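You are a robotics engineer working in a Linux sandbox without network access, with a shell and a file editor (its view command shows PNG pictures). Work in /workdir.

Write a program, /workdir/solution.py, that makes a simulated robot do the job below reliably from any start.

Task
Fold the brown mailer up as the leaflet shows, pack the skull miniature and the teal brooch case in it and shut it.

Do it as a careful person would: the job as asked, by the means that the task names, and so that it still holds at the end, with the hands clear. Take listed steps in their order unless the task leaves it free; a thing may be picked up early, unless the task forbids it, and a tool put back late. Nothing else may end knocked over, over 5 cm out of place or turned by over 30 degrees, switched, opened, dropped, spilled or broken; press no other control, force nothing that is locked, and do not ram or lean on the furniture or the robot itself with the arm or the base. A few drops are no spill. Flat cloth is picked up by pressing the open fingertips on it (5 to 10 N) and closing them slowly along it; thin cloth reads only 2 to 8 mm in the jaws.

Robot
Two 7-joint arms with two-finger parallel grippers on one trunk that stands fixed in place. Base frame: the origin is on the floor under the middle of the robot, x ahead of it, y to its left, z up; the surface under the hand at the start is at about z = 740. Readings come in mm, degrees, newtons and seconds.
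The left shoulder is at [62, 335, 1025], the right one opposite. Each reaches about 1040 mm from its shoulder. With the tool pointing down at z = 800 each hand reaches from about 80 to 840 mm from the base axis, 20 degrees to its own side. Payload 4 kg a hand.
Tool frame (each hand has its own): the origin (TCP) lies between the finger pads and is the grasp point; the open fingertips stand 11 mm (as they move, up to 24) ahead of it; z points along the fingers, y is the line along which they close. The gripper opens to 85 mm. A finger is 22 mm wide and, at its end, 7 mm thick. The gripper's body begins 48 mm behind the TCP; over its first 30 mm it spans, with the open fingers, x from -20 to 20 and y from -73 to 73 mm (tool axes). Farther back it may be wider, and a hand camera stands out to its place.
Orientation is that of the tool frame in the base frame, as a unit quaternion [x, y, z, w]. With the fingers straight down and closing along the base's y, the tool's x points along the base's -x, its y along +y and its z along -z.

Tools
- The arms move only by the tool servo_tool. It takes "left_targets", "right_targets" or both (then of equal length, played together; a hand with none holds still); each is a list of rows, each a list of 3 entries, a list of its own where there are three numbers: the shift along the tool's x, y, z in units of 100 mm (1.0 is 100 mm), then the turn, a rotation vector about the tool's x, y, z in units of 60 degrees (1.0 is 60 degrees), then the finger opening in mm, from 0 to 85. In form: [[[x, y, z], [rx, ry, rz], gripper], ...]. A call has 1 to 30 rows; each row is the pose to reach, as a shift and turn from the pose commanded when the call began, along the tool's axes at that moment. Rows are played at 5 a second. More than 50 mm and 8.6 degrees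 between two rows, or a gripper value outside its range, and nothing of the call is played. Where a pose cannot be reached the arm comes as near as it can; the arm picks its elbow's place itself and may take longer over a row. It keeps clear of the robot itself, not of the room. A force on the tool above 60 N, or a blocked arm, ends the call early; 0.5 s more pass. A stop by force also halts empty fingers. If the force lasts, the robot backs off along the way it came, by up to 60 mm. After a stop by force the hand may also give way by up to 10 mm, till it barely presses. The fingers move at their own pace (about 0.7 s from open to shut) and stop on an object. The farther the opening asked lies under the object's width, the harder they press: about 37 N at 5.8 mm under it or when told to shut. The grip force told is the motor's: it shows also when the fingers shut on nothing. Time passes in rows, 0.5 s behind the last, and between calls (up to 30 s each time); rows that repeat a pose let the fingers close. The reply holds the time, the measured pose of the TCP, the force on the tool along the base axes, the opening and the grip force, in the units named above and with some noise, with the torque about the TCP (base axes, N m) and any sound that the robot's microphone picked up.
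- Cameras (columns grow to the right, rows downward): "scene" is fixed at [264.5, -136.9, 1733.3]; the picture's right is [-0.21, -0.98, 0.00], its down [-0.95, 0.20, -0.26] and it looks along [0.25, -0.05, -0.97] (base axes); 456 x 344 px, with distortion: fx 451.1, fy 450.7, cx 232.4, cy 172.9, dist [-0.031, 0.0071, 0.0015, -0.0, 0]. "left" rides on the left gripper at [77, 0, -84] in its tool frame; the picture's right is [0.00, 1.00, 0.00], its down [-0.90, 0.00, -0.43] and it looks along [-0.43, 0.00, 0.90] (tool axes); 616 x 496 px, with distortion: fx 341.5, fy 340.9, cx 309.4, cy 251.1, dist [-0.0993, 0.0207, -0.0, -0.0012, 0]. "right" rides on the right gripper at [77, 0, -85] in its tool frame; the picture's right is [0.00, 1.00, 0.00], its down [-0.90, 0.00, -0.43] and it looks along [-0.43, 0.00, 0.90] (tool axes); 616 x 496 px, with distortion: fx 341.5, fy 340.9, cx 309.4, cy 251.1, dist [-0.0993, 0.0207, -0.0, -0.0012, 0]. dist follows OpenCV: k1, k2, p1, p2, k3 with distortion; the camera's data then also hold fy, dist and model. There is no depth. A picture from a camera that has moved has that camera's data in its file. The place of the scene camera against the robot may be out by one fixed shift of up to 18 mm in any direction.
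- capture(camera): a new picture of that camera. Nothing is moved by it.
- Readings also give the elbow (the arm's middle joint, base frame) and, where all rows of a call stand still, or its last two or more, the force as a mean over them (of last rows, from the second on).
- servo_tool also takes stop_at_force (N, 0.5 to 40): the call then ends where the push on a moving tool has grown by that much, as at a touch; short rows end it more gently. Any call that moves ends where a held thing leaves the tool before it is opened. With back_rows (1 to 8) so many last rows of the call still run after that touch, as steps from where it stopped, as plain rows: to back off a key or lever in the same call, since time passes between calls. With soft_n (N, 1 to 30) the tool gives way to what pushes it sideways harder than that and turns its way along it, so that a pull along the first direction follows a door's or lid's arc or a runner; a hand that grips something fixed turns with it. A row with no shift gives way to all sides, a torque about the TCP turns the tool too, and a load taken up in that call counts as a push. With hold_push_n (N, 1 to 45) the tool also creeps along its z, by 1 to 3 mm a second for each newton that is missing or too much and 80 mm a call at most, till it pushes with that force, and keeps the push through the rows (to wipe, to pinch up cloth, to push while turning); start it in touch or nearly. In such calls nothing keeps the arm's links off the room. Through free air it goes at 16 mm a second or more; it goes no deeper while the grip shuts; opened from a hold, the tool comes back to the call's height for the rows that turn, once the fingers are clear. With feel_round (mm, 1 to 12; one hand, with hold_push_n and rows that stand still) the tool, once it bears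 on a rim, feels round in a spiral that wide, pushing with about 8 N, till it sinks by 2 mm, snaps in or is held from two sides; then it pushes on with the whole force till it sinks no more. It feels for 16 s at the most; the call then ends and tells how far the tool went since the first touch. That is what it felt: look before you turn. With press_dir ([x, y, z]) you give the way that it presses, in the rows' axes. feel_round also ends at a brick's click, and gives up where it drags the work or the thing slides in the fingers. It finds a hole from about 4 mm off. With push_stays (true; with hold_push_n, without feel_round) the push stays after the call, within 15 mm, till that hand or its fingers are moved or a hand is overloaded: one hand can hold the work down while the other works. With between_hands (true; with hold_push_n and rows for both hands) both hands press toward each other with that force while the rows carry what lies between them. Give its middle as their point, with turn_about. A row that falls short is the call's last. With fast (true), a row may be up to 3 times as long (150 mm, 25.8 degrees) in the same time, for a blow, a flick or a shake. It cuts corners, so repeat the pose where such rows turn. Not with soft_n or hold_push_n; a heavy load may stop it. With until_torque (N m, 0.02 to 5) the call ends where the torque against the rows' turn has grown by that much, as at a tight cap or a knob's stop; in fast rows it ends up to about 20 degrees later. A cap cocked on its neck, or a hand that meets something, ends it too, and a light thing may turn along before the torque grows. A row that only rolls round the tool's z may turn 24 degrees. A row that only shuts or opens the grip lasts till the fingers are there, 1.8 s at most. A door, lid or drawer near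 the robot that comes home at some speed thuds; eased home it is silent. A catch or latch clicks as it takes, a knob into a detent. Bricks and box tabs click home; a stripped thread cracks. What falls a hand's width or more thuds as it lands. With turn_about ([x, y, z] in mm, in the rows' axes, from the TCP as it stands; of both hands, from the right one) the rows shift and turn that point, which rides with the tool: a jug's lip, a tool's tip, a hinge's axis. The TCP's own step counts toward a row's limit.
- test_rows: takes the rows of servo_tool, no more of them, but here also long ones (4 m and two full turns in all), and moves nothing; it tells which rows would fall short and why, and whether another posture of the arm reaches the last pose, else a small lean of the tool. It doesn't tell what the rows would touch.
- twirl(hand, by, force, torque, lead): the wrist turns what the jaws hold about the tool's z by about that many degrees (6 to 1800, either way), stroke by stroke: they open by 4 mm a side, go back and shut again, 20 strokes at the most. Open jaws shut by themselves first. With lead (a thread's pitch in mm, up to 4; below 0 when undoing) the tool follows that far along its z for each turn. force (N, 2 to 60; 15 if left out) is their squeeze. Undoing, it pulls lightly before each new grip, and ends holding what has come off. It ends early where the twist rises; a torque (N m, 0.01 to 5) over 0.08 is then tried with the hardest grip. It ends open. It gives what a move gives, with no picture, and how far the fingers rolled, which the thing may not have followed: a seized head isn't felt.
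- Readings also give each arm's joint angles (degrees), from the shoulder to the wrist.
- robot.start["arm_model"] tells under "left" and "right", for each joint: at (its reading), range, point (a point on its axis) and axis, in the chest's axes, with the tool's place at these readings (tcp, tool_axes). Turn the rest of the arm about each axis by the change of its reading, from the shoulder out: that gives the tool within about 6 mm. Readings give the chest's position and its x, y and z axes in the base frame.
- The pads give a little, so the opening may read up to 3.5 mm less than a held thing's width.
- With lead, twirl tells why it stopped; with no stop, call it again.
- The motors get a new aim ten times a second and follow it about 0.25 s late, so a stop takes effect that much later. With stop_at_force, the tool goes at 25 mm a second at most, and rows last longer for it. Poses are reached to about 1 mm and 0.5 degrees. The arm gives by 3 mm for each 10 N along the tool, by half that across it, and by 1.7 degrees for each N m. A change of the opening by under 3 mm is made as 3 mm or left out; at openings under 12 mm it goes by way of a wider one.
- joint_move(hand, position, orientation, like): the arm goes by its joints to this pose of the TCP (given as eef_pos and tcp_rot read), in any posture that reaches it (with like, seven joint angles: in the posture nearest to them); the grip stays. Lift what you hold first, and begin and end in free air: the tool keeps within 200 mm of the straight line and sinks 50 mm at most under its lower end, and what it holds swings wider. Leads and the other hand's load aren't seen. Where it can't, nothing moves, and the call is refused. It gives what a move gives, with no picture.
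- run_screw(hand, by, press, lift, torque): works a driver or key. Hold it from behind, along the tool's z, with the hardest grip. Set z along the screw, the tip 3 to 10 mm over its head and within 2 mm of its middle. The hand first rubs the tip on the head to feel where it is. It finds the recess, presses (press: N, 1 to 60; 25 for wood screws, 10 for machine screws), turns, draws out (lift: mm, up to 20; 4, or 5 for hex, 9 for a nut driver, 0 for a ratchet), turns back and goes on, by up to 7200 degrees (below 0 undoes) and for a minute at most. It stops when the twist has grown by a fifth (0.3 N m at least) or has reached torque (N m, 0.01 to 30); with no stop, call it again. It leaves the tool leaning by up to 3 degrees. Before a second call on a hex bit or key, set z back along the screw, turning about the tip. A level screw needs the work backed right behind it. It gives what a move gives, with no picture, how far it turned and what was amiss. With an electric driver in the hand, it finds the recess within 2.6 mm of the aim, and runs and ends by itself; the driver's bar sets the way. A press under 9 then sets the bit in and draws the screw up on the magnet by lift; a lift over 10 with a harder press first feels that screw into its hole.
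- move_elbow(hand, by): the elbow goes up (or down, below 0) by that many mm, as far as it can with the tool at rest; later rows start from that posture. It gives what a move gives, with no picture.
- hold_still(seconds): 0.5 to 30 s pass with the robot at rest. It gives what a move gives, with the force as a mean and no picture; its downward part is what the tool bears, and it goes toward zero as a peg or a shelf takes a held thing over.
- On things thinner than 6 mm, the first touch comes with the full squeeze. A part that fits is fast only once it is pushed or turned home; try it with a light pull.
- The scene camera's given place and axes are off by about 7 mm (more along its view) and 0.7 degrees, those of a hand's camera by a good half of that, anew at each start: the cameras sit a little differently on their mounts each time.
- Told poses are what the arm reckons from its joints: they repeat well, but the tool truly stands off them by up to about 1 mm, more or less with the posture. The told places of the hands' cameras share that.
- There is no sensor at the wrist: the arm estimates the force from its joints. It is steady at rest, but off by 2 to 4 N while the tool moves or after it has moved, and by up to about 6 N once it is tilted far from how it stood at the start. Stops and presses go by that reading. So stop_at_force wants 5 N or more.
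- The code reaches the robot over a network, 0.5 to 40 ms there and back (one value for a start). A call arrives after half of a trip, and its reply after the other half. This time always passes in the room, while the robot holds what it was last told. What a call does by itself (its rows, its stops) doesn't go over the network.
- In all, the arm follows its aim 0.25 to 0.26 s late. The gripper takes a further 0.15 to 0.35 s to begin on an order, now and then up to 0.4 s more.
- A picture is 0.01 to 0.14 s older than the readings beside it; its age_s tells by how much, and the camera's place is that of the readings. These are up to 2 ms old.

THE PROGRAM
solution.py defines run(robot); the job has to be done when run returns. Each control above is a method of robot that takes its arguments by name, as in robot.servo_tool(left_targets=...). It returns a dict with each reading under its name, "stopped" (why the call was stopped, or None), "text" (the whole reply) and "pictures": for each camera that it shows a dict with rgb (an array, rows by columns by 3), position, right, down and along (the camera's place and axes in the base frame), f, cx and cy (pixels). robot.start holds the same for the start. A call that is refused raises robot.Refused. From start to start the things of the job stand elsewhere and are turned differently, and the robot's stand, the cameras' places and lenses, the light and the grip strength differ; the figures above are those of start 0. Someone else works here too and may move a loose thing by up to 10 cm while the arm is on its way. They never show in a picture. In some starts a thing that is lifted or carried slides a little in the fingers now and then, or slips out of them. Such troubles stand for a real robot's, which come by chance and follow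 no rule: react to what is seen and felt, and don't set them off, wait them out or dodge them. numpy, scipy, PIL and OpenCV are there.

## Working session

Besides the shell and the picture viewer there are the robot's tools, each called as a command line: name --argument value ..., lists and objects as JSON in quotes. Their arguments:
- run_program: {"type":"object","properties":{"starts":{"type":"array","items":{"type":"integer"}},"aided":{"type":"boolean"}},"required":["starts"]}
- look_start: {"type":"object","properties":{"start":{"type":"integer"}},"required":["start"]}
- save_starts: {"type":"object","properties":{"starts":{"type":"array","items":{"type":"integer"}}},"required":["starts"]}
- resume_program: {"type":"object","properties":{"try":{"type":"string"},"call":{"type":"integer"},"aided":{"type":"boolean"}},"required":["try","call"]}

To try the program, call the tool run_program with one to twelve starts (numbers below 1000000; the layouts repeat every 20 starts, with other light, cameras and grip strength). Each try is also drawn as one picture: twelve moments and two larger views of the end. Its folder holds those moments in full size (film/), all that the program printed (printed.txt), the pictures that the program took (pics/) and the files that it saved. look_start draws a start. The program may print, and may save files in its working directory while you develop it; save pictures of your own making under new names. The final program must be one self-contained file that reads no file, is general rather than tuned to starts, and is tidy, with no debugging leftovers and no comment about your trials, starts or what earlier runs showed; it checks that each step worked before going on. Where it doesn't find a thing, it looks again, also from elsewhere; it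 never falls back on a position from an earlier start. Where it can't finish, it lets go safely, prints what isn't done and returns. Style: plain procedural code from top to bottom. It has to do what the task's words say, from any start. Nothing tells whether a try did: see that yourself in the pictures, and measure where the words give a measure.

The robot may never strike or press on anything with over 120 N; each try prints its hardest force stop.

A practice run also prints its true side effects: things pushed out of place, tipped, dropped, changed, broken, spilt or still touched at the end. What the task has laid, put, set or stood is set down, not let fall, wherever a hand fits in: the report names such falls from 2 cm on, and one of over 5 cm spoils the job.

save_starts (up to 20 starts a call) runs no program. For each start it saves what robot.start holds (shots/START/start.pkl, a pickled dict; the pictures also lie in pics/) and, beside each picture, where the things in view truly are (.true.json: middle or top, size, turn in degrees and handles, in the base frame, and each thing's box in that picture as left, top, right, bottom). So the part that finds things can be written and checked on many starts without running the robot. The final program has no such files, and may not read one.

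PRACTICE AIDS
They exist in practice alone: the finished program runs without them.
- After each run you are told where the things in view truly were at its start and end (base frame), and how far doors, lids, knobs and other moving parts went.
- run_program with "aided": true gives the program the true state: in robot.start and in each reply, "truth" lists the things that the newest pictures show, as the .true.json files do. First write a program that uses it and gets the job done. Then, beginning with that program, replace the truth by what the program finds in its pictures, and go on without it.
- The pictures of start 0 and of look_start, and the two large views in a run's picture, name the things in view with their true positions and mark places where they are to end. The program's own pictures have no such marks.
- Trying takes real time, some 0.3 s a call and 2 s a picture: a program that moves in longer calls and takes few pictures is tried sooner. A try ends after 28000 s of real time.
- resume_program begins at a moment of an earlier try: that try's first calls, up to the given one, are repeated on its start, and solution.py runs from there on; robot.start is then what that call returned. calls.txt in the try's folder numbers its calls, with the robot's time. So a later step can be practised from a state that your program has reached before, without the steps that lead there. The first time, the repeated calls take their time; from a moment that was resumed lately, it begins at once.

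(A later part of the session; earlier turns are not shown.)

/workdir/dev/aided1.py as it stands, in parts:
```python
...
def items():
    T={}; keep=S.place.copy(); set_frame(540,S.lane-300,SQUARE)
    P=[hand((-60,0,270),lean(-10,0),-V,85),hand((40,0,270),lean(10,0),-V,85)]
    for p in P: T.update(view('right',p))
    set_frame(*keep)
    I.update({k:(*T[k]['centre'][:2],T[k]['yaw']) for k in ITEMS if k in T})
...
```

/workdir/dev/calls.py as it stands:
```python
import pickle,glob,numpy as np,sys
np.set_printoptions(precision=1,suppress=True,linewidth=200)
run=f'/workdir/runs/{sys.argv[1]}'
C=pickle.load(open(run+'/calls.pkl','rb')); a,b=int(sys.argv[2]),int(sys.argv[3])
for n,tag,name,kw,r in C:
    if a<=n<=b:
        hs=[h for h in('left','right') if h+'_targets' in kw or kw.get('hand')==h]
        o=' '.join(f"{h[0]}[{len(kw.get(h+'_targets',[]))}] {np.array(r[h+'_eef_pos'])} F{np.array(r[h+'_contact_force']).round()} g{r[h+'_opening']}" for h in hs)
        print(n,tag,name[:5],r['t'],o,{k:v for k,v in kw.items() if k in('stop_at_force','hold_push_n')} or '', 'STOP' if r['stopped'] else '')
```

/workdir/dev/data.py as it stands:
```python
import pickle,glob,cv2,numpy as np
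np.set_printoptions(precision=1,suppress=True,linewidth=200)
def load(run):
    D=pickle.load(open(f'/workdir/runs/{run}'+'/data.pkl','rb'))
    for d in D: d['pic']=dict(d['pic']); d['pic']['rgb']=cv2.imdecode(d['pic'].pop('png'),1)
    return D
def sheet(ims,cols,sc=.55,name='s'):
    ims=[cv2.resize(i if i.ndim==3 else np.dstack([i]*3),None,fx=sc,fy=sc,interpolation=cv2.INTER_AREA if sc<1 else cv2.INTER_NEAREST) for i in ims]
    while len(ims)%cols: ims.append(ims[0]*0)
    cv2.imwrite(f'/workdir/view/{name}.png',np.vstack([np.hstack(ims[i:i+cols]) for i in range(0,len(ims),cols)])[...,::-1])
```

View /workdir/view/s.png

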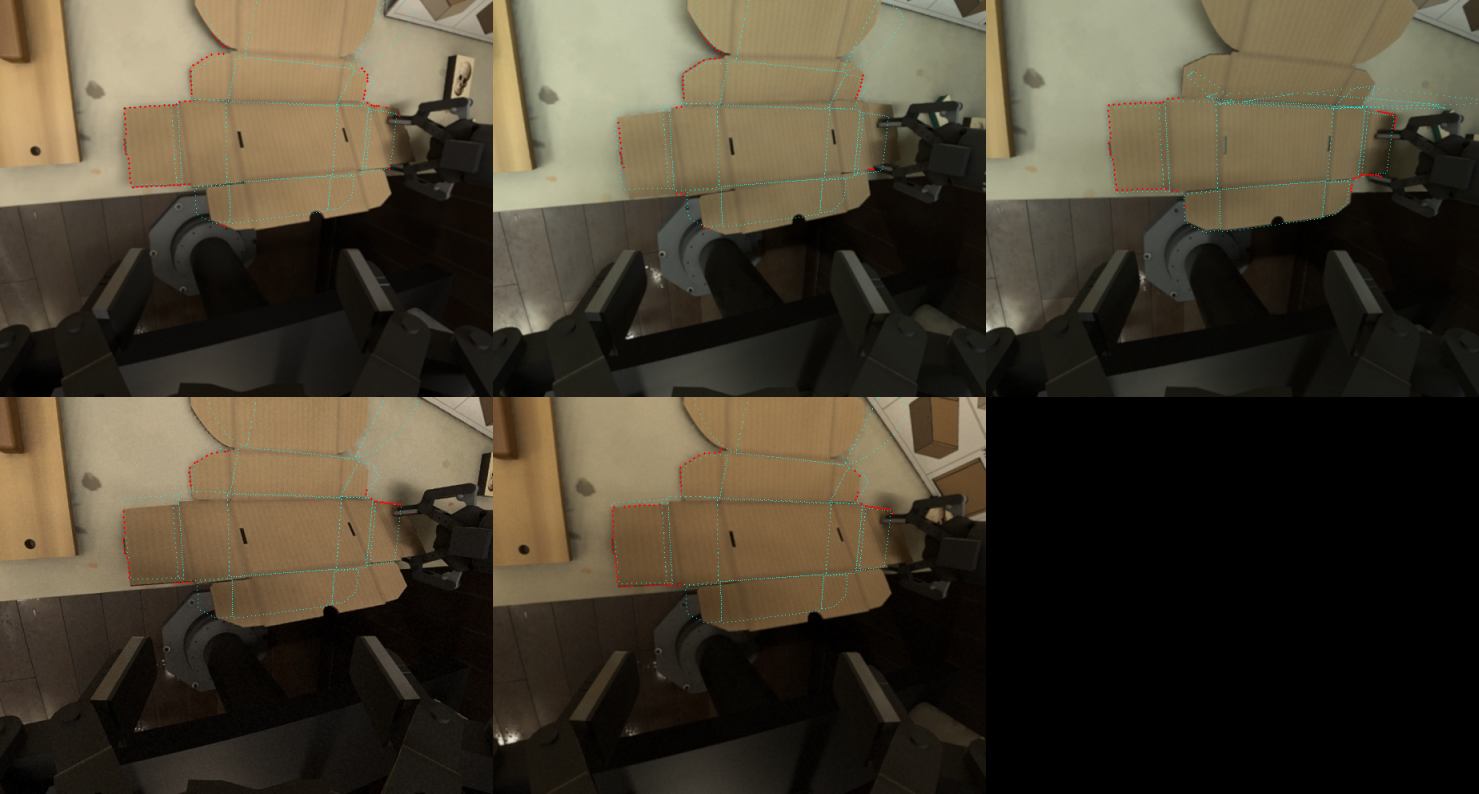

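```bash
cd /workdir; python dev/calls.py 050_start0 80 95; python dev/calls.py 047_start15 78 87;  python dev/calls.py 050_start2 74 91; python - <<'E'
import sys; sys.path.insert(0,'dev')
from vis import *
ims=[]
for r,n in (('050_start0',95),('050_start2',82),('050_start2',99),('047_start15',87)):
    d=[d for d in load(r) if d['n']==n][0]; ims.append(d['pic']['rgb'][60:300,380:616]); print(r,d['truth']['brown mailer'].get('tilt'),{k:(v['centre'],v.get('now')) for k,v in d['truth'].items() if k in('brown mailer','right inner wall','right outer wall','left inner wall')})
sheet(ims,4,2)
E
```

```text
80 fold the back wall servo 129.5 r[24] [ 408.8 -154.   954.6] F[ 0.  1. -1.] g0.0  
81 fold the back wall servo 131.4 l[7] [553.2  94.5 912.6] F[-0. -1. -1.] g40.7  
82 fold the back wall servo 132.9 r[4] [ 502.8 -219.4  998.1] F[0. 1. 1.] g0.0  
83 fold the back wall joint 136.2 r[0] [ 713.6 -275.6 1090.9] F[ 2.  0. -4.] g0.0  
84 fold the back wall joint 139.3 r[0] [ 678.  -120.8 1107.1] F[ 1.  1. -3.] g0.0  
85 fold the back wall joint 142.5 r[0] [ 449.5 -196.8  998.7] F[2. 2. 1.] g0.0  
86 fold the back wall servo 143.8 r[4] [ 477.9 -167.5  862.7] F[ 1.  2. -0.] g54.4  
87 fold the back wall servo 145.1 r[4] [ 477.6 -167.2  797.4] F[ 1. -1. -1.] g54.4  
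88 fold the back wall servo 146.9 r[2] [ 477.5 -166.5  778.7] F[-6.  1. 21.] g56.5  
89 fold the back wall servo 148.0 r[8] [ 477.9 -166.   780.4] F[-4.  1. 10.] g54.8 {'stop_at_force': 6} STOP
90 fold the back wall servo 148.9 r[5] [ 478.6 -166.8  778.5] F[-3.  2.  6.] g57.1 {'hold_push_n': 20} STOP
91 fold the back wall servo 150.4 r[5] [ 477.3 -166.2  776.2] F[-8. -0. 20.] g58.0 {'hold_push_n': 20} 
92 fold the back wall servo 153.4 l[8] [ 344.6  278.9 1009.7] F[-0. -0. -0.] g41.2  
93 fold the back wall joint 157.1 l[0] [ 501.1  203.2 1012.8] F[ 1.  0. -0.] g40.7  
94 fold the back wall servo 158.7 l[3] [440.1 157.6 990.4] F[0. 2. 1.] g85.3  
78 bw1 joint 142.7 r[0] [ 636.8   -2.1 1075.8] F[-1. -2. -1.] g0.0  
79 bw1 joint 146.5 r[0] [ 449.9 -151.   999.3] F[-0.  0.  1.] g0.0  
80 bw1 servo 147.8 r[4] [ 463.2 -116.8  862.9] F[0. 1. 0.] g53.9  
81 bw1 servo 149.1 r[4] [ 462.7 -117.3  797.5] F[ 0. -0.  0.] g53.9  
82 bw1 servo 150.0 r[2] [ 462.1 -115.5  772.3] F[-2.  0.  8.] g55.1  
83 bw1 servo 151.4 r[8] [ 462.  -115.9  771.9] F[-1.  1.  5.] g53.9 {'stop_at_force': 6} STOP
84 bw1 servo 152.4 r[5] [ 463.1 -116.9  765.5] F[-1.  0. -0.] g53.9 {'hold_push_n': 20} STOP
85 bw1 servo 154.2 r[4] [ 463.  -115.1  763.4] F[-3.  1. 18.] g56.3 {'hold_push_n': 20} 
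86 bw1 servo 157.2 l[8] [401.9 207.  990. ] F[0. 2. 2.] g85.3  
74 fold the back wall joint 125.2 r[0] [ 690.3  -23.8 1111.8] F[ 1.  1. -1.] g0.0  
75 fold the back wall joint 129.2 r[0] [ 450.3 -135.3  998.8] F[ 1.  0. -0.] g0.0  
76 fold the back wall servo 130.5 r[4] [ 479.  -106.6  862.1] F[-1. -0.  0.] g54.4  
77 fold the back wall servo 131.8 r[4] [ 479.2 -106.8  796.9] F[ 1. -0.  1.] g54.4  
78 fold the back wall servo 132.9 r[2] [ 478.2 -105.7  775. ] F[-3.  1. 12.] g57.6  
79 fold the back wall servo 134.3 r[8] [ 477.7 -105.3  775.5] F[-2. -1.  4.] g54.8 {'stop_at_force': 6} STOP
80 fold the back wall servo 135.8 r[5] [ 478.6 -104.2  770.4] F[-6. -1. 18.] g59.2 {'hold_push_n': 20} 
81 fold the back wall servo 138.8 l[8] [442.7 217.3 990. ] F[ 0. -0. -0.] g85.2  
83 fold the back wall servo 142.0 l[10] [630.1 287.5 825.9] F[-1. -0. -0.] g0.0  
84 fold the back wall servo 143.5 l[4] [645.8 193.6 794.2] F[-0.  1.  2.] g0.0  
85 fold the back wall servo 150.8 l[30] [507.8  83.1 805.8] F[-0.  1.  2.] g0.0  
86 fold the back wall servo 151.7 l[2] [500.8  83.  799. ] F[0. 0. 1.] g0.0  
87 fold the back wall servo 154.1 l[24] [496.5  81.5 766.8] F[-1.  0.  2.] g0.0 {'hold_push_n': 45} STOP
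88 fold the back wall servo 157.8 l[16] [492.5  82.1 766. ] F[-13.   7.  45.] g0.0 {'hold_push_n': 45} 
89 fold the back wall servo 162.9 l[22] [599.2 285.5 865.3] F[-2. -2. -0.] g0.0  
90 fold the back wall servo 165.1 l[8] [437.1 210.4 968.6] F[ 2. -1. -1.] g85.2  
050_start0 29 {'brown mailer': ([486.0, 9.0, 767.0], None), 'right inner wall': ([490.0, -168.0, 765.0], -0.3), 'right outer wall': ([489.0, -104.0, 767.0], -0.7), 'left inner wall': ([481.0, 185.0, 767.0], 0.0)}
050_start2 16 {'brown mailer': ([485.0, 68.0, 756.0], None), 'right inner wall': ([497.0, -108.0, 754.0], 0.3), 'right outer wall': ([493.0, -44.0, 756.0], -0.3), 'left inner wall': ([473.0, 244.0, 756.0], -0.0)}
050_start2 0 {'brown mailer': ([486.0, 67.0, 742.0], None), 'right inner wall': ([497.0, -109.0, 741.0], 0.2), 'right outer wall': ([493.0, -45.0, 742.0], -0.0), 'left inner wall': ([475.0, 243.0, 743.0], -0.1)}
047_start15 0 {'brown mailer': ([483.0, 55.0, 742.0], None), 'right inner wall': ([483.0, -121.0, 741.0], 0.4), 'right outer wall': ([483.0, -57.0, 742.0], -0.0), 'left inner wall': ([483.0, 231.0, 742.0], 0.0)}
```

View /workdir/view/s.png

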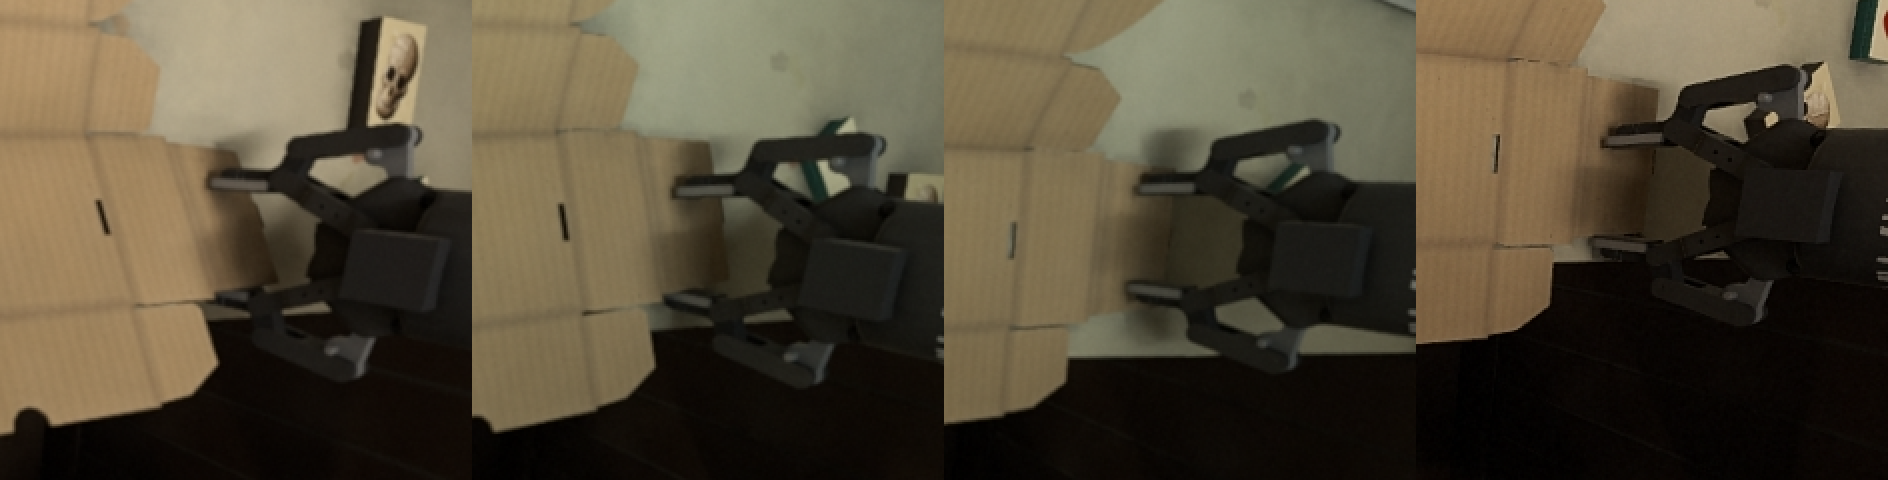

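```bash
cd /workdir && wc -l src/*.py dev/hook.py && cat src/1_motion.py
```

```text
  340 src/1_motion.py
  247 src/2_vision.py
   44 src/2b_items.py
  323 src/3_steps.py
  350 src/4_job.py
   86 dev/hook.py
 1390 total
"""Fold the brown mailer, pack the skull miniature and the brooch case in it and shut it.

Lengths are in mm and angles in degrees. The mailer's own frame has its origin under the middle of
the floor panel, u to the right, v toward the lid and w up. A pose is (TCP, tool axes, opening) in
the base frame.
"""
import re
from types import SimpleNamespace

import cv2
import numpy as np
from numpy import interp
from numpy.lib.stride_tricks import sliding_window_view
from scipy.optimize import least_squares
from scipy.spatial.transform import Rotation

U, V, UP = np.eye(3)
SIDE = {'left': -1, 'right': 1}
OTHER = {'left': 'right', 'right': 'left'}
SQUARE = -90.0      # turn of the mailer with its front wall toward the robot
WRIST = 310.0       # from the TCP back to the wrist joint
CARD = 2.8          # thickness of the card
DEPTH = 51.5        # from the middle of the floor to the front and back creases

S = SimpleNamespace()


class Trouble(Exception):
    """A step did not work."""


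# ---------------------------------------------------------------- geometry

def unit(vector):
    vector = np.array(vector, float)
    return vector / np.linalg.norm(vector)


def sin(angle):
    return np.sin(np.radians(angle))


def cos(angle):
    return np.cos(np.radians(angle))


def wrap(angle, period=360):
    return (angle + period / 2) % period - period / 2


def span(first, last, step):
    return np.linspace(first, last, int(abs(last - first) / step) + 2)


def turn(axis, angle):
    x, y, z = axis
    cross = np.array([[0, -z, y], [z, 0, -x], [-y, x, 0]])
    return np.eye(3) + sin(angle) * cross + (1 - cos(angle)) * cross @ cross


def set_frame(x, y, yaw):
    """Say where the mailer's frame lies."""
    S.place = np.array([x, y, yaw], float)
    S.origin = np.array([x, y, S.table])
    S.axes = turn(UP, yaw)


def to_base(point):
    return S.origin + S.axes @ np.array(point, float)


def lean(du, dv):
    """Direction of the fingers when the hand leans toward u and v by these angles."""
    return unit([-np.tan(np.radians(du)), -np.tan(np.radians(dv)), -1])


def tool_axes(z, camera):
    y = unit(np.cross(z, camera))
    return np.column_stack([np.cross(y, unit(z)), y, unit(z)])


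def tip_length(opening):
    """How far the fingertips stand ahead of the TCP."""
    return np.sqrt(57.5 ** 2 - (37 - (85.4 - opening) / 2) ** 2) - 33


def hand(point, z, camera, opening=0, offset=(0, 0, 0)):
    """Pose with the middle of the fingertips (plus an offset in tool axes) at a point."""
    axes = S.axes @ tool_axes(z, camera)
    return to_base(point) - axes @ (np.array(offset) + tip_length(opening) * UP), axes, opening


def leading(point, z, camera, toward):
    """Pose with the edge of the shut fingertips that faces `toward` at a point."""
    way = tool_axes(z, camera).T @ toward
    offset = 11 * np.sign(way[0]) * U if abs(way[0]) > abs(way[1]) else 7 * np.sign(way[1]) * V
    return hand(point, z, camera, 0, offset)


def against(point, normal, z, camera):
    """Pose whose shut fingertips lie against a plane, on the side of its normal."""
    way = np.abs(tool_axes(z, camera).T @ normal)
    return hand(point + normal * (11 * way[0] + 7 * way[1]), z, camera)


def shifted(pose, by, opening=None):
    return pose[0] + S.axes @ np.array(by, float), pose[1], pose[2] if opening is None else opening


def turned(pose, point, axis, angle):
    rotation, middle = turn(S.axes @ axis, angle), to_base(point)
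    return middle + rotation @ (pose[0] - middle), rotation @ pose[1], pose[2]


def step_count(a, b, mm, degrees):
    angle = np.degrees(Rotation.from_matrix(a[1].T @ b[1]).magnitude())
    return max(1, int(np.ceil(max(np.linalg.norm(b[0] - a[0]) / mm, angle / degrees))))


def steps_between(a, b, count):
    twist = Rotation.from_matrix(a[1].T @ b[1]).as_rotvec()
    return [(a[0] + (b[0] - a[0]) * f, a[1] @ Rotation.from_rotvec(twist * f).as_matrix(),
             a[2] + (b[2] - a[2]) * f) for f in np.arange(1, count + 1) / count]


# ---------------------------------------------------------------- moving the arms

def measured(h):
    axes = Rotation.from_quat(S.reply[h + '_tcp_rot']).as_matrix()
    return np.array(S.reply[h + '_eef_pos'], float), axes, S.aim[h][2]


def fingertips(h):
    position, axes, _ = measured(h)
    return position + axes[:, 2] * tip_length(min(85, S.reply[h + '_opening']))


def play(rows, options):
    """One servo call. Keeps track of the commanded poses and of the clicks heard."""
    targets = {}
    for h, poses in rows.items():
        start, axes, _ = S.aim[h]
        targets[h + '_targets'] = [
            [(axes.T @ (p - start) / 100).tolist(),
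             (Rotation.from_matrix(axes.T @ r).as_rotvec(degrees=True) / 60).tolist(),
             float(np.clip(g, 0, 85))] for p, r, g in poses]
    S.reply = S.robot.servo_tool(**targets, **options)
    S.clicks += bool(re.search(r'heard:.*click', S.reply['text']))
    astray = 'hold_push_n' in options or 'out of reach' in S.reply['text']
    for h in SIDE:
        if h in rows:
            S.aim[h] = rows[h][-1]
        if S.reply['stopped'] or (astray and h in rows):
            S.aim[h] = measured(h)


def move(ways, mm=40, degrees=8, loosely=False, **options):
    """Lead one or both hands through their waypoints. True if a touch that was asked for ended it."""
    last, rows = dict(S.aim), {h: [] for h in ways}
    for i in range(max(map(len, ways.values()))):
        goal = {h: way[min(i, len(way) - 1)] for h, way in ways.items()}
        count = max(step_count(last[h], goal[h], mm, degrees) for h in ways)
        for h in ways:
            rows[h] += steps_between(last[h], goal[h], count)
        last = goal
    total, done = len(rows[next(iter(ways))]), 0
    while done < total:
        end = done + 1
        while end < min(total, done + 30) and all(
                Rotation.from_matrix(S.aim[h][1].T @ rows[h][end][1]).magnitude() < 2.8 for h in ways):
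            end += 1
        play({h: rows[h][done:end] for h in ways}, options)
        stopped = str(S.reply['stopped'] or '')
        if 'held thing' in stopped:
            row = re.search(r'row (\d+)', S.reply['text'])
            done += max(0, int(row.group(1)) - 2) if row else 0
            return move({h: rows[h][done:] for h in ways}, mm, degrees, loosely, **options)
        if 'out of reach' in S.reply['text']:
            if loosely:
                return False
            raise Trouble('a pose is out of reach')
        if stopped and 'stop_at_force' in options:
            return True
        if stopped:
            raise Trouble('the arm was stopped: ' + stopped)
        done = end
    return False


def jaws(h, opening):
    move({h: [(*S.aim[h][:2], opening)] * 2})


def pressing_down(h, force):
    return dict(hold_push_n=force, press_dir=(S.aim[h][1].T @ -UP).tolist())


def touch_down(h, pose):
    """Feel down to what lies at the height of this pose."""
    move({h: [shifted(pose, 35 * UP), shifted(pose, 7 * UP)]})
    if not move({h: [shifted(pose, -8 * UP)]}, mm=2, stop_at_force=6):
        raise Trouble('the fingers found nothing to press on')


def hold_down(h, pose, force):
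    touch_down(h, pose)
    move({h: [S.aim[h]] * 5}, push_stays=True, **pressing_down(h, force))


# ---------------------------------------------------------------- choosing the arm's posture

def forward(arm, joints):
    """Tool place, tool axes, and each joint's axis and point."""
    rotation, shift = np.eye(3), S.chest
    axes, points = np.empty((7, 3)), np.empty((7, 3))
    for i in range(7):
        axes[i], points[i] = rotation @ arm['axis'][i], rotation @ arm['point'][i] + shift
        rotation = rotation @ turn(unit(arm['axis'][i]), joints[i] - arm['at'][i])
        shift = points[i] - rotation @ arm['point'][i]
    return rotation @ arm['tcp'] + shift, rotation @ arm['tool_axes'].T, axes, points


def inverse(arm, pose, joints, swivel=None):
    """Joint angles near the given ones that reach a pose, and the elbow's place; else None."""
    for _ in range(25 if swivel is None else 60):
        position, rotation, axes, points = forward(arm, joints)
        error = np.r_[(pose[0] - position) / 300, Rotation.from_matrix(pose[1] @ rotation.T).as_rotvec()]
        jacobian = np.vstack([np.cross(axes, position - points).T / 300, axes.T])
        if swivel is not None:
            jacobian = np.vstack([jacobian, np.eye(7)[2]])
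            error = np.r_[error, np.radians(swivel - joints[2])]
        if error @ error < 1e-4:
            return joints, points[3]
        damped = jacobian @ jacobian.T + 1e-3 * np.eye(len(error))
        change = np.degrees(jacobian.T @ np.linalg.solve(damped, error))
        joints = joints + change * min(1, 25 / np.abs(change).max())
    return None


def merit(h, joints, path):
    """How well the arm follows a path from these joint angles: 20 is best, under 0 it fails."""
    arm, last = S.arms[h], path[0]
    limit = min(-400, S.lane - 470) if h == 'right' else -np.inf
    worst = 20
    for a, b in zip(path, path[1:]):
        for pose in steps_between(a, b, step_count(a, b, 25, 7)):
            if step_count(last, pose, 20, 6) == 1:
                continue
            last, found = pose, inverse(arm, pose, joints)
            if found is None:
                return -np.inf
            joints, elbow = found
            room = np.minimum(joints - arm['range'][:, 0], arm['range'][:, 1] - joints).min()
            worst = min(worst, room, 12 + (elbow[1] - limit) / 3, 12 + (560 - elbow[1]) / 5,
                        12 + (elbow[2] - 1130) / 5, 12 + (np.hypot(*elbow[:2]) - 130) / 6)
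    return worst


def postures(h, pose):
    """The different sets of joint angles, elbow up, that reach a pose."""
    found = []
    for swivel in (-45, -30, -15, 0, 15, 30, 45):
        for wrist in ((0, 60), (90, 60), (-90, 60), (0, -60)):
            result = inverse(S.arms[h], pose, np.array([20., 45, swivel, 85, *wrist, 0]), swivel)
            if result is not None:
                joints = wrap(result[0])
                if joints[1] > 0 and all(np.abs(joints - other).max() > 3 for other in found):
                    found.append(joints)
    return found


def raised(pose):
    """The pose, lifted over everything that stands at the work."""
    return np.r_[pose[0][:2], max(pose[0][2], S.table + S.headroom)], pose[1], pose[2]


def waiting_pose(h, axes, opening):
    """The hand, so turned, high up on its own side of the work."""
    wrist = np.array([450, S.lane - SIDE[h] * 290, S.table + 560])
    return wrist + WRIST * axes[:, 2], axes, opening


def withdraw(h):
    """Take a free hand up and out to its own side, as far as the arm goes with ease."""
    here, (place, axes, opening) = raised(S.aim[h]), waiting_pose(h, *S.aim[h][1:])
    if np.linalg.norm(place - S.aim[h][0]) > 5:
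        joints = np.array(S.reply[h + '_joint angles'])
        goals = [(place + f * (here[0] - place) * (1, 1, 0), axes, opening) for f in (0, 0.25, 0.5, 0.75)]
        goal = max(goals, key=lambda g: min(3, merit(h, joints, [S.aim[h], here, g])))
        move({h: [here, goal]}, mm=48, loosely=True)


def easiest(h, poses):
    """The first of these poses that the arm reaches with ease as it stands, else the least hard."""
    joints = np.array(S.reply[h + '_joint angles'])
    return max(poses, key=lambda pose: min(13, merit(h, joints, [S.aim[h], raised(S.aim[h]), raised(pose), pose])))


def approach(h, path):
    """Bring a free hand to a path's start, from above, in a posture that can follow all of it."""
    now, above = np.array(S.reply[h + '_joint angles']), raised(path[0])
    here = raised(S.aim[h])
    routes = [[here, above]]
    if step_count(here, above, np.inf, 100) > 1:
        routes += [[here, (here[0], turn(UP, roll) @ here[1], here[2]), above] for roll in (110, -110)]
    direct, route = max(((merit(h, now, [S.aim[h]] + r + path), r) for r in routes), key=lambda m: m[0])
    if direct < 12:
        waiting = waiting_pose(h, above[1], S.aim[h][2])
        choices = [(min(15, merit(h, q, [waiting, above] + path)) - 0.012 * np.abs(q - now).max(), q)
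                   for q in postures(h, waiting)]
        best, posture = max(choices, key=lambda m: m[0], default=(-np.inf, None))
        if max(best, direct) < -10:
            raise Trouble('the arm has no posture for the next step')
        if best > direct + 2:
            withdraw(h)
            change_posture(h, waiting, posture)
            route = [above]
    move({h: route + path[:1]}, mm=48)


def change_posture(h, pose, joints):
    """Go to other joint angles in stages so short that the elbow has no reason to swing out."""
    now = np.array(S.reply[h + '_joint angles'])
    stages = np.linspace(now, joints, int(np.abs(joints - now)[:6].max() / 65) + 2)[1:-1]
    stages[:, 5] = np.copysign(np.maximum(np.abs(stages[:, 5]), 15), stages[:, 5])
    for goal, like in [(forward(S.arms[h], q), q) for q in stages] + [(pose, joints)]:
        for _ in range(3):
            try:
                S.reply = S.robot.joint_move(hand=h, position=goal[0].tolist(), like=like.tolist(),
                                             orientation=Rotation.from_matrix(goal[1]).as_quat().tolist())
            except S.robot.Refused:
                continue
            S.aim[h] = measured(h)
            if 'held thing' not in str(S.reply['stopped']):
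                break
        if S.reply['stopped']:
            break
    if step_count(S.aim[h], pose, 5, 3) > 1:
        raise Trouble('the arm did not reach its posture')
    S.aim[h] = pose
```

```bash
cd /workdir && cat src/3_steps.py
```

```text
# ---------------------------------------------------------------- folding

def plan_slide(goal):
    """The next stretch of the flat blank's way, and the two notches (u, v) that steer it."""
    def about_middle(place, sign):
        return np.r_[place[:2] + sign * (turn(UP, place[2]) @ (52 * V))[:2], place[2]]

    def spread(pair, place):
        return abs((turn(UP, place[2]) @ np.r_[np.subtract(*pair), 0])[1])

    first = about_middle(S.place, 1)
    way = about_middle(goal, 1) - first
    way[2] = wrap(way[2])
    if abs(way[2]) < 3 + min(7, abs(way[0]) / 4):
        pairs = [[(u, np.copysign(52.5, -way[0])) for u in (-125.5, 125.5)]]
    else:
        s = np.sign(way[2])
        pairs = [[(-125.5 * s, 52.5), (125.5 * s, -52.5)], [(67 * s, 208.9), (-125.5 * s, -52.5)]]
        way[0] += interp(abs(way[2]), [25, 50], [0, 30])
        way[2] = np.clip(way[2], -50, 50)
        way[:2] *= min(1, 1.2 * abs(way[2]) / max(1, np.linalg.norm(way[:2])))
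    count = int(np.abs(way / (15, 15, 5)).max()) + 2
    route = [about_middle(place, -1) for place in np.linspace(first, first + way, count)]
    pair = max(pairs, key=lambda p: min(230, *(spread(p, place) for place in route)))
    return [place for place in route if spread(pair, place) > 150], pair


def slide_blank(route, notches):
    """Steer the blank over the table between two fingertips set in its notches."""
    def in_notch(place, notch, camera, gap=0.0):
        axes = turn(UP, place[2])
        point = np.r_[place[:2], S.table] + axes @ (*notch, 0)
        tool = tool_axes([interp(point[0], [680, 740], [0, 0.14]), 0, -1], camera)
        for normal, extra in (*zip((axes[:, :2] * np.sign(notch)).T, (gap, gap)), (UP, 0)):
            point = point + normal * (np.abs(tool.T @ normal) @ (11, 7, 0) + extra)
        return point - tool[:, 2] * tip_length(0), tool, 0

    ways = {}
    notches = sorted(notches, key=lambda notch: in_notch(route[0], notch, U)[0][1])
    for h, notch in zip(('right', 'left'), notches):
        camera = -SIDE[h] * U
        beside = in_notch(route[0], notch, camera, 6)
        way = [beside] + [in_notch(place, notch, camera) for place in route]
        approach(h, [shifted(beside, 25 * UP)] + way)
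        move({h: [shifted(beside, 5 * UP)]})
        height = -0.5
        if move({h: [shifted(beside, -5 * UP)]}, mm=2, stop_at_force=6):
            height = np.clip(measured(h)[0][2] - beside[0][2] - 0.5, -1.5, 0.5)
        away = in_notch(route[-1], notch, camera, 4)
        ways[h] = [shifted(pose, height * UP) for pose in way] + [shifted(away, 3 * UP), shifted(away, 40 * UP)]
    move({h: way[:2] for h, way in ways.items()}, mm=4)
    move({h: way[2:] for h, way in ways.items()}, mm=10)
    set_frame(*route[-1][:2], wrap(route[-1][2]))


def on_wall(v, angle, u, r):
    """Point on the outer face of the front (v = -1) or back (v = 1) wall, r from its crease."""
    return np.array([u, v * (DEPTH + r * cos(angle) + 1.4 * sin(angle)),
                     1.4 + r * sin(angle) - 1.4 * cos(angle)])


def start_back_wall():
    """Hold the back wall down and lift the rest of the blank by its overhanging front edge."""
    def under(angle, r, crease):
        point = on_wall(-1, angle, interp(angle, [10, 70], [30, 50]), r) + (DEPTH + crease) * V
        z = lean(interp(angle, [10, 70], [-20, 15]), interp(angle, [15, 80], [-46, -5]))
        return leading(point, z, -V, V)

    hold = hand((-40, 82, CARD), lean(-6, 20), V, 40)
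    approach('left', [shifted(hold, 80 * UP), hold])
    hold_down('left', hold, 20)
    way_in = [under(30, 110, -DEPTH), under(-15, 80, -DEPTH), under(-22, 48, -DEPTH)]
    lift = [under(a, 146, DEPTH) for a in span(-1, 105, 5)]
    way_out = [under(a, 146, DEPTH) for a in span(105, 35, 9)] + [under(35, 200, DEPTH)]
    way_out.append(hand((170, -50, 190), lean(10, -10), -V))
    approach('right', way_in + lift + way_out)
    move({'right': way_in})
    move({'right': lift}, mm=14)
    move({'right': way_out}, mm=25)
    move({'left': [shifted(S.aim['left'], (0, 10, 40)), shifted(S.aim['left'], (-30, 0, 160))]}, mm=25)
    S.headroom = 250
    set_frame(*S.place + (15, -6, 0))


def hold_flap():
    """Press the right flap on the table, which also lays the floor flat again."""
    hold = hand((176, 0, CARD), lean(14, 0), U, 54)
    approach('right', [shifted(hold, 100 * UP), hold])
    move({'right': [shifted(hold, 35 * UP)]}, mm=20)
    hold_down('right', hold, 20)


def crease_back_wall():
    """Fold the back wall right over and press it, so that it springs back to upright."""
    def behind(angle):
        point = on_wall(1, angle, interp(angle, [105, 130], [-95, -10]), interp(angle, [105, 130], [113, 56]))
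        return leading(point, lean(interp(angle, [95, 130], [-48, -4]), 0), V, -V)

    way_in = [hand((-190, 160, 70), lean(-48, 0), V), behind(20)]
    fold = [behind(a) for a in span(20, 145, 5)]
    approach('left', way_in + fold)
    move({'left': way_in})
    move({'left': fold}, mm=14)
    move({'left': [shifted(S.aim['left'], -10 * min(1, k / 14) * V) for k in range(1, 25)]},
         **pressing_down('left', 45))
    move({'left': [behind(a) for a in span(157, 85, 8)] + [hand((-190, 130, 130), lean(-48, 0), V)]}, mm=20)


def crease_front_wall():
    """The same for the front wall, which overhangs the table's edge."""
    def before(angle, r):
        z = lean(interp(angle, [10, 90], [-15, 25]), interp(angle, [20, 80], [-45, -4]))
        return leading(on_wall(-1, angle, interp(angle, [20, 90], [35, 55]), r), z, -V, V)

    z = lean(0, -13)
    hold = hand((-55, 18, CARD), z, -V, 70)
    way_in = [hand((-55, -60, 70), z, -V, 70), hand((-55, 8, 45), z, -V, 70)]
    approach('left', way_in + [hold])
    move({'left': way_in})
    hold_down('left', hold, 25)
    way_in = [hand((100, -160, 150), lean(0, -10), -V), hand((35, -135, 30), lean(0, -30), -V),
              before(-15, 75), before(-20, 50)]
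    fold = [before(a, interp(a, [90, 135], [49, 53])) for a in span(-20, 145, 7)]
    way_out = [before(a, 52) for a in (160, 140, 120, 100, 80)] + [before(80, 90), hand((190, -60, 170), -UP, -V)]
    approach('right', way_in + fold + way_out)
    move({'right': way_in})
    move({'right': fold}, mm=10)
    move({'right': [shifted(S.aim['right'], 9 * min(1, k / 12) * V) for k in range(1, 20)]},
         **pressing_down('right', 45))
    move({'right': way_out})
    move({'left': [shifted(S.aim['left'], (0, -22, 75)), shifted(S.aim['left'], (-110, -70, 130))]})


def front_grip(h, w, opening):
    return hand((50 * SIDE[h], -DEPTH, w), lean(12 * SIDE[h], 0), SIDE[h] * U, opening)


def hold_front(h):
    """Pinch the front wall, to keep the mailer still for the other hand."""
    if S.holder == h:
        return
    release_front()
    way = [shifted(front_grip(h, 80, 36), (10 * SIDE[h], -4, 0)), front_grip(h, 25, 36)]
    approach(h, way)
    move({h: way})
    move({h: [front_grip(h, 25, 0)] * 4}, mm=6)
    S.holder = h


def release_front():
    h, S.holder = S.holder, None
    if h:
        jaws(h, 30)
        move({h: [shifted(S.aim[h], (8 * SIDE[h], 0, 60)), shifted(S.aim[h], (120 * SIDE[h], -20, 150))]})


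def push_back(goal):
    """Carry the mailer by its front wall from the table's edge to where it is finished."""
    hold_front('right')
    move({'right': [front_grip('right', 28, 0)]})
    set_frame(*goal)
    move({'right': [front_grip('right', 28, 0), front_grip('right', 25, 0)]}, mm=15)


def ear_sweep(s, v):
    """Shut fingers take an ear from behind and fold it flat against its wall."""
    z = lean(55 * s, 14) if v > 0 else lean(35 * s, -6)
    path = [hand((101 * s, 105 * v, 24), z, -V), hand((101 * s, 92 * v, 24), z, -V)]
    for b in span(-12, 174, 10):
        if v > 0:
            z = lean(s * interp(b, [30, 70, 110], [55, 46, 28]), interp(b, [-12, 30, 70, 110], [12, 0, -15, -28]))
            height = interp(b, [0, 60], [21, 17])
        else:
            z = lean(s * interp(b, [0, 60], [35, 22]), interp(b, [100, 160], [-6, 2]))
            height = 23
        along, outward = s * cos(b) * U - v * sin(b) * V, s * sin(b) * U + v * cos(b) * V
        crease = np.array([80 * s, DEPTH * v, 1.4 + height])
        path.append(against(crease + interp(b, [-12, 10, 60], [30, 35, 32]) * along + 1.4 * outward, outward, z, -V))
    return path


def fold_ears(h):
    s = SIDE[h]
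    back, front = ear_sweep(s, 1), ear_sweep(s, -1)
    way_in = [shifted(back[0], (70 * s, -20, 110)), shifted(back[0], (45 * s, 0, 35)), back[0]]
    across = [shifted(back[-1], -28 * V), hand((42 * s, -2, 22), lean(22 * s, -20), -V),
              hand((60 * s, -25, 100), lean(22 * s, -15), -V), shifted(front[0], (20 * s, 0, 80)), front[0]]
    way_out = [shifted(front[-1], (-8 * s, 14, 0)), hand((42 * s, -16, 30), lean(15 * s, -4), -V),
               hand((50 * s, -25, 95), lean(15 * s, -6), -V), hand((170 * s, -40, 130), lean(25 * s, -6), -V)]
    approach(h, way_in + back + across + front + way_out)
    move({h: way_in})
    move({h: back}, mm=10)
    move({h: across})
    move({h: front}, mm=10)
    move({h: way_out})


def raise_back_wall(h):
    """Push the back wall a little past upright, by the lid's wing."""
    s = SIDE[h]
    push = [against(on_wall(1, a, 92 * s, 113), sin(a) * V - cos(a) * UP, lean(52 * s, 15), -V)
            for a in span(68, 97, 5)]
    way_in = [shifted(push[0], (80 * s, 10, 0)), push[0]]
    approach(h, way_in + push)
    move({h: way_in})
    move({h: push}, mm=10)
    move({h: push[::-1] + way_in[:1]})


def roll_side(h, pivot):
    """Raise a side wall, roll it over the ears and press its tab home."""
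    s, holder = SIDE[h], OTHER[h]

    def outer_finger(u, w, tilt, opening, face):
        z = lean(s * tilt, 0)
        inward = np.sign(tool_axes(z, -V)[:, 1] @ (-s * U))
        return hand((s * u, -7, w), z, -V, opening, inward * (opening / 2 + face) * V)

    up = [outer_finger(83.2 + 103 * cos(a) + 1.4 * sin(a), 1.4 + 103 * sin(a) - 1.4 * cos(a) + interp(a, [0, 20], [10, 0]),
                       interp(a, [30, 88], [48, 25]), 0, 7) for a in span(5, 88, 5)]
    over = [outer_finger(83.2 - 45 * sin(a) + 1.4 * cos(a), 59.5 + 45 * cos(a) + 1.4 * sin(a),
                         interp(a, [0, 80], [25, 3]), interp(a, [0, 80], [0, 62]), 7) for a in span(7, 90, 7)]
    for a in span(6.6, 66, 7):
        r = interp(a, [0, 50], [38, 50])
        u = 76.3 - r * cos(a) - 1.4 * sin(a)
        opening = 84.6 + interp(a, [0, 45, 66], [16, 6, 1]) - u
        over.append(outer_finger(u, 59.5 - r * sin(a) + 1.4 * cos(a), interp(a, [0, 45], [3, 0]), opening, 0))
    squeeze = [hand((s * (84.6 - max(g, 9.7) / 2), -7, 10), -UP, -V, g)
               for g in (24, 24, 20, 20, 16, 16, 12, 12, 8, 8, 8)]
    beside = shifted(up[0], (35 * s, 0, 4))
    approach(h, [shifted(beside, 60 * UP), beside] + up + over)

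    level = S.aim[holder]
    tilted = turned(level, (-s * pivot, 0, 0), V, -s * np.degrees(42 / (pivot + 200)))
    move({h: [beside], holder: [shifted(tilted, -UP)]}, mm=15)
    move({h: [up[0]]}, mm=15)
    move({holder: [level]}, mm=8)
    move({h: up}, mm=12)
    move({h: over + squeeze}, mm=8)
    move({h: [hand((80 * s, -7, 10), -UP, -V, 34)] * 3
          + [hand((80 * s, -7, 75), -UP, -V, 34), hand((78 * s, -7, 72), -UP, -V)]})
    jaws(h, 0)
    move({h: [hand((78 * s, -7, 52), -UP, -V)]}, mm=2)
    move({h: [hand((78 * s, -7, 85), -UP, -V), hand((170 * s, -30, 120), -UP, -V)]})


# ---------------------------------------------------------------- shutting

def crease_wing(h):
    """Fold a wing against the lid; the jaws end shut on both."""
    s = SIDE[h]
    z = lean(72 * s, 0)
    forward_finger = np.sign(tool_axes(z, UP)[:, 1] @ -V)
    fold = []
    for b in span(-15, 165, 10):
        u = 71.5 + 37 * cos(b) + 1.4 * sin(b) + interp(b, [0, 60, 120, 160], [-6, 3, 3, 0])
        v = DEPTH - 37 * sin(b) + 1.4 * cos(b)
        opening = interp(b, [-15, 60], [30, 48]) if b < 90 else interp(b, [140, 165], [58, 55]) - v
        offset = forward_finger * (opening / 2 + interp(b, [75, 105], [7, 0])) * V
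        fold.append(hand((s * u, v, 119), z, UP, opening, offset))
    way_in = [shifted(fold[0], (90 * s, 15, 20)), shifted(fold[0], 12 * V), fold[0]]
    approach(h, way_in + fold)
    move({h: way_in})
    move({h: fold + [hand((36 * s, 50, 119), z, UP)] * 3}, mm=10)


def release_wing(h):
    s = SIDE[h]
    z = lean(72 * s, 0)
    move({h: [hand((40 * s, 42, 119), z, UP, 40), hand((85 * s, 38, 119), z, UP, 48)]}, mm=10)
    move({h: [hand((200 * s, 38, 160), z, UP, 48)]})


def crease_tuck_flap(h):
    s = SIDE[h]
    fold = []
    for a in span(-15, 112, 10):
        normal = cos(a) * V + sin(a) * UP
        point = np.array([25 * s, DEPTH - 35 * sin(a), 158.8 + 35 * cos(a)]) + 1.4 * normal
        fold.append(against(point, normal, lean(8 * s, 0), -V))
    way_in = [shifted(fold[0], (40 * s, -20, 70)), shifted(fold[0], (0, 10, 50)), fold[0]]
    way_out = [shifted(fold[-1], (0, -20, 20)), shifted(fold[-1], (30 * s, -35, 90))]
    approach(h, way_in + fold + way_out)
    move({h: way_in})
    move({h: fold}, mm=10)
    move({h: way_out})


def hold_side(h):
    """Press on top of a side wall from outside, clear of the lid's way."""
    s = SIDE[h]
    hold = hand((82 * s, 0, 61), lean(80 * s, 0), UP, 60, -11 * U)
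    approach(h, [shifted(hold, (90 * s, 0, 90)), hold])
    hold_down(h, hold, 22)


def lid_points(lid, flap, on_lid, on_flap):
    """Points on the outside of the lid and of the tuck flap, so far from the crease between them."""
    along = [np.array([0, -sin(a), cos(a)]) for a in (lid, lid + flap)]
    outward = [np.array([0, cos(a), sin(a)]) for a in (lid, lid + flap)]
    crease = np.array([0, DEPTH, 59.4]) + 99.4 * along[0]
    return crease - on_lid * along[0] + 1.4 * outward[0], crease + on_flap * along[1] + 1.4 * outward[1]


def shut_lid(h):
    """With one finger on the lid and one on the tuck flap, bend the flap in and lower the lid."""
    camera = SIDE[h] * U
    lower = [hand(lid_points(a, interp(a, [0, 45], [62, 68]), 18, 35)[1] + 23 * V, -UP, camera, 46)
             for a in span(-10, 40, 5)]
    tuck = []
    for k in np.linspace(0, 1, 12):
        rear, front = lid_points(interp(k, [0, .5, .7, 1], [45, 51, 58, 72]), interp(k, [0, .5, .7, 1], [68, 112, 122, 110]),
                                 interp(k, [0, .5], [18, 28]), interp(k, [0, .5, 1], [35, 27, 24]))
        tuck.append(hand((rear + front) / 2, np.cross(rear - front, U), camera, np.linalg.norm(rear - front)))
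    for lid, opening, tilt in ((73, 45, 10), (75, 56, 0), (80, 56, 0), (85, 56, 0), (90, 56, 0), (93, 56, 0)):
        across = turn(U, tilt) @ V
        tuck.append(hand(lid_points(lid, 90, 26, 0)[0] - across * opening / 2, np.cross(across, U), camera, opening))
    approach(h, [shifted(lower[0], 30 * UP)] + lower + tuck)
    move({h: lower}, mm=8)
    move({h: tuck}, mm=4)
    move({h: [shifted(S.aim[h], 100 * UP)]})
```

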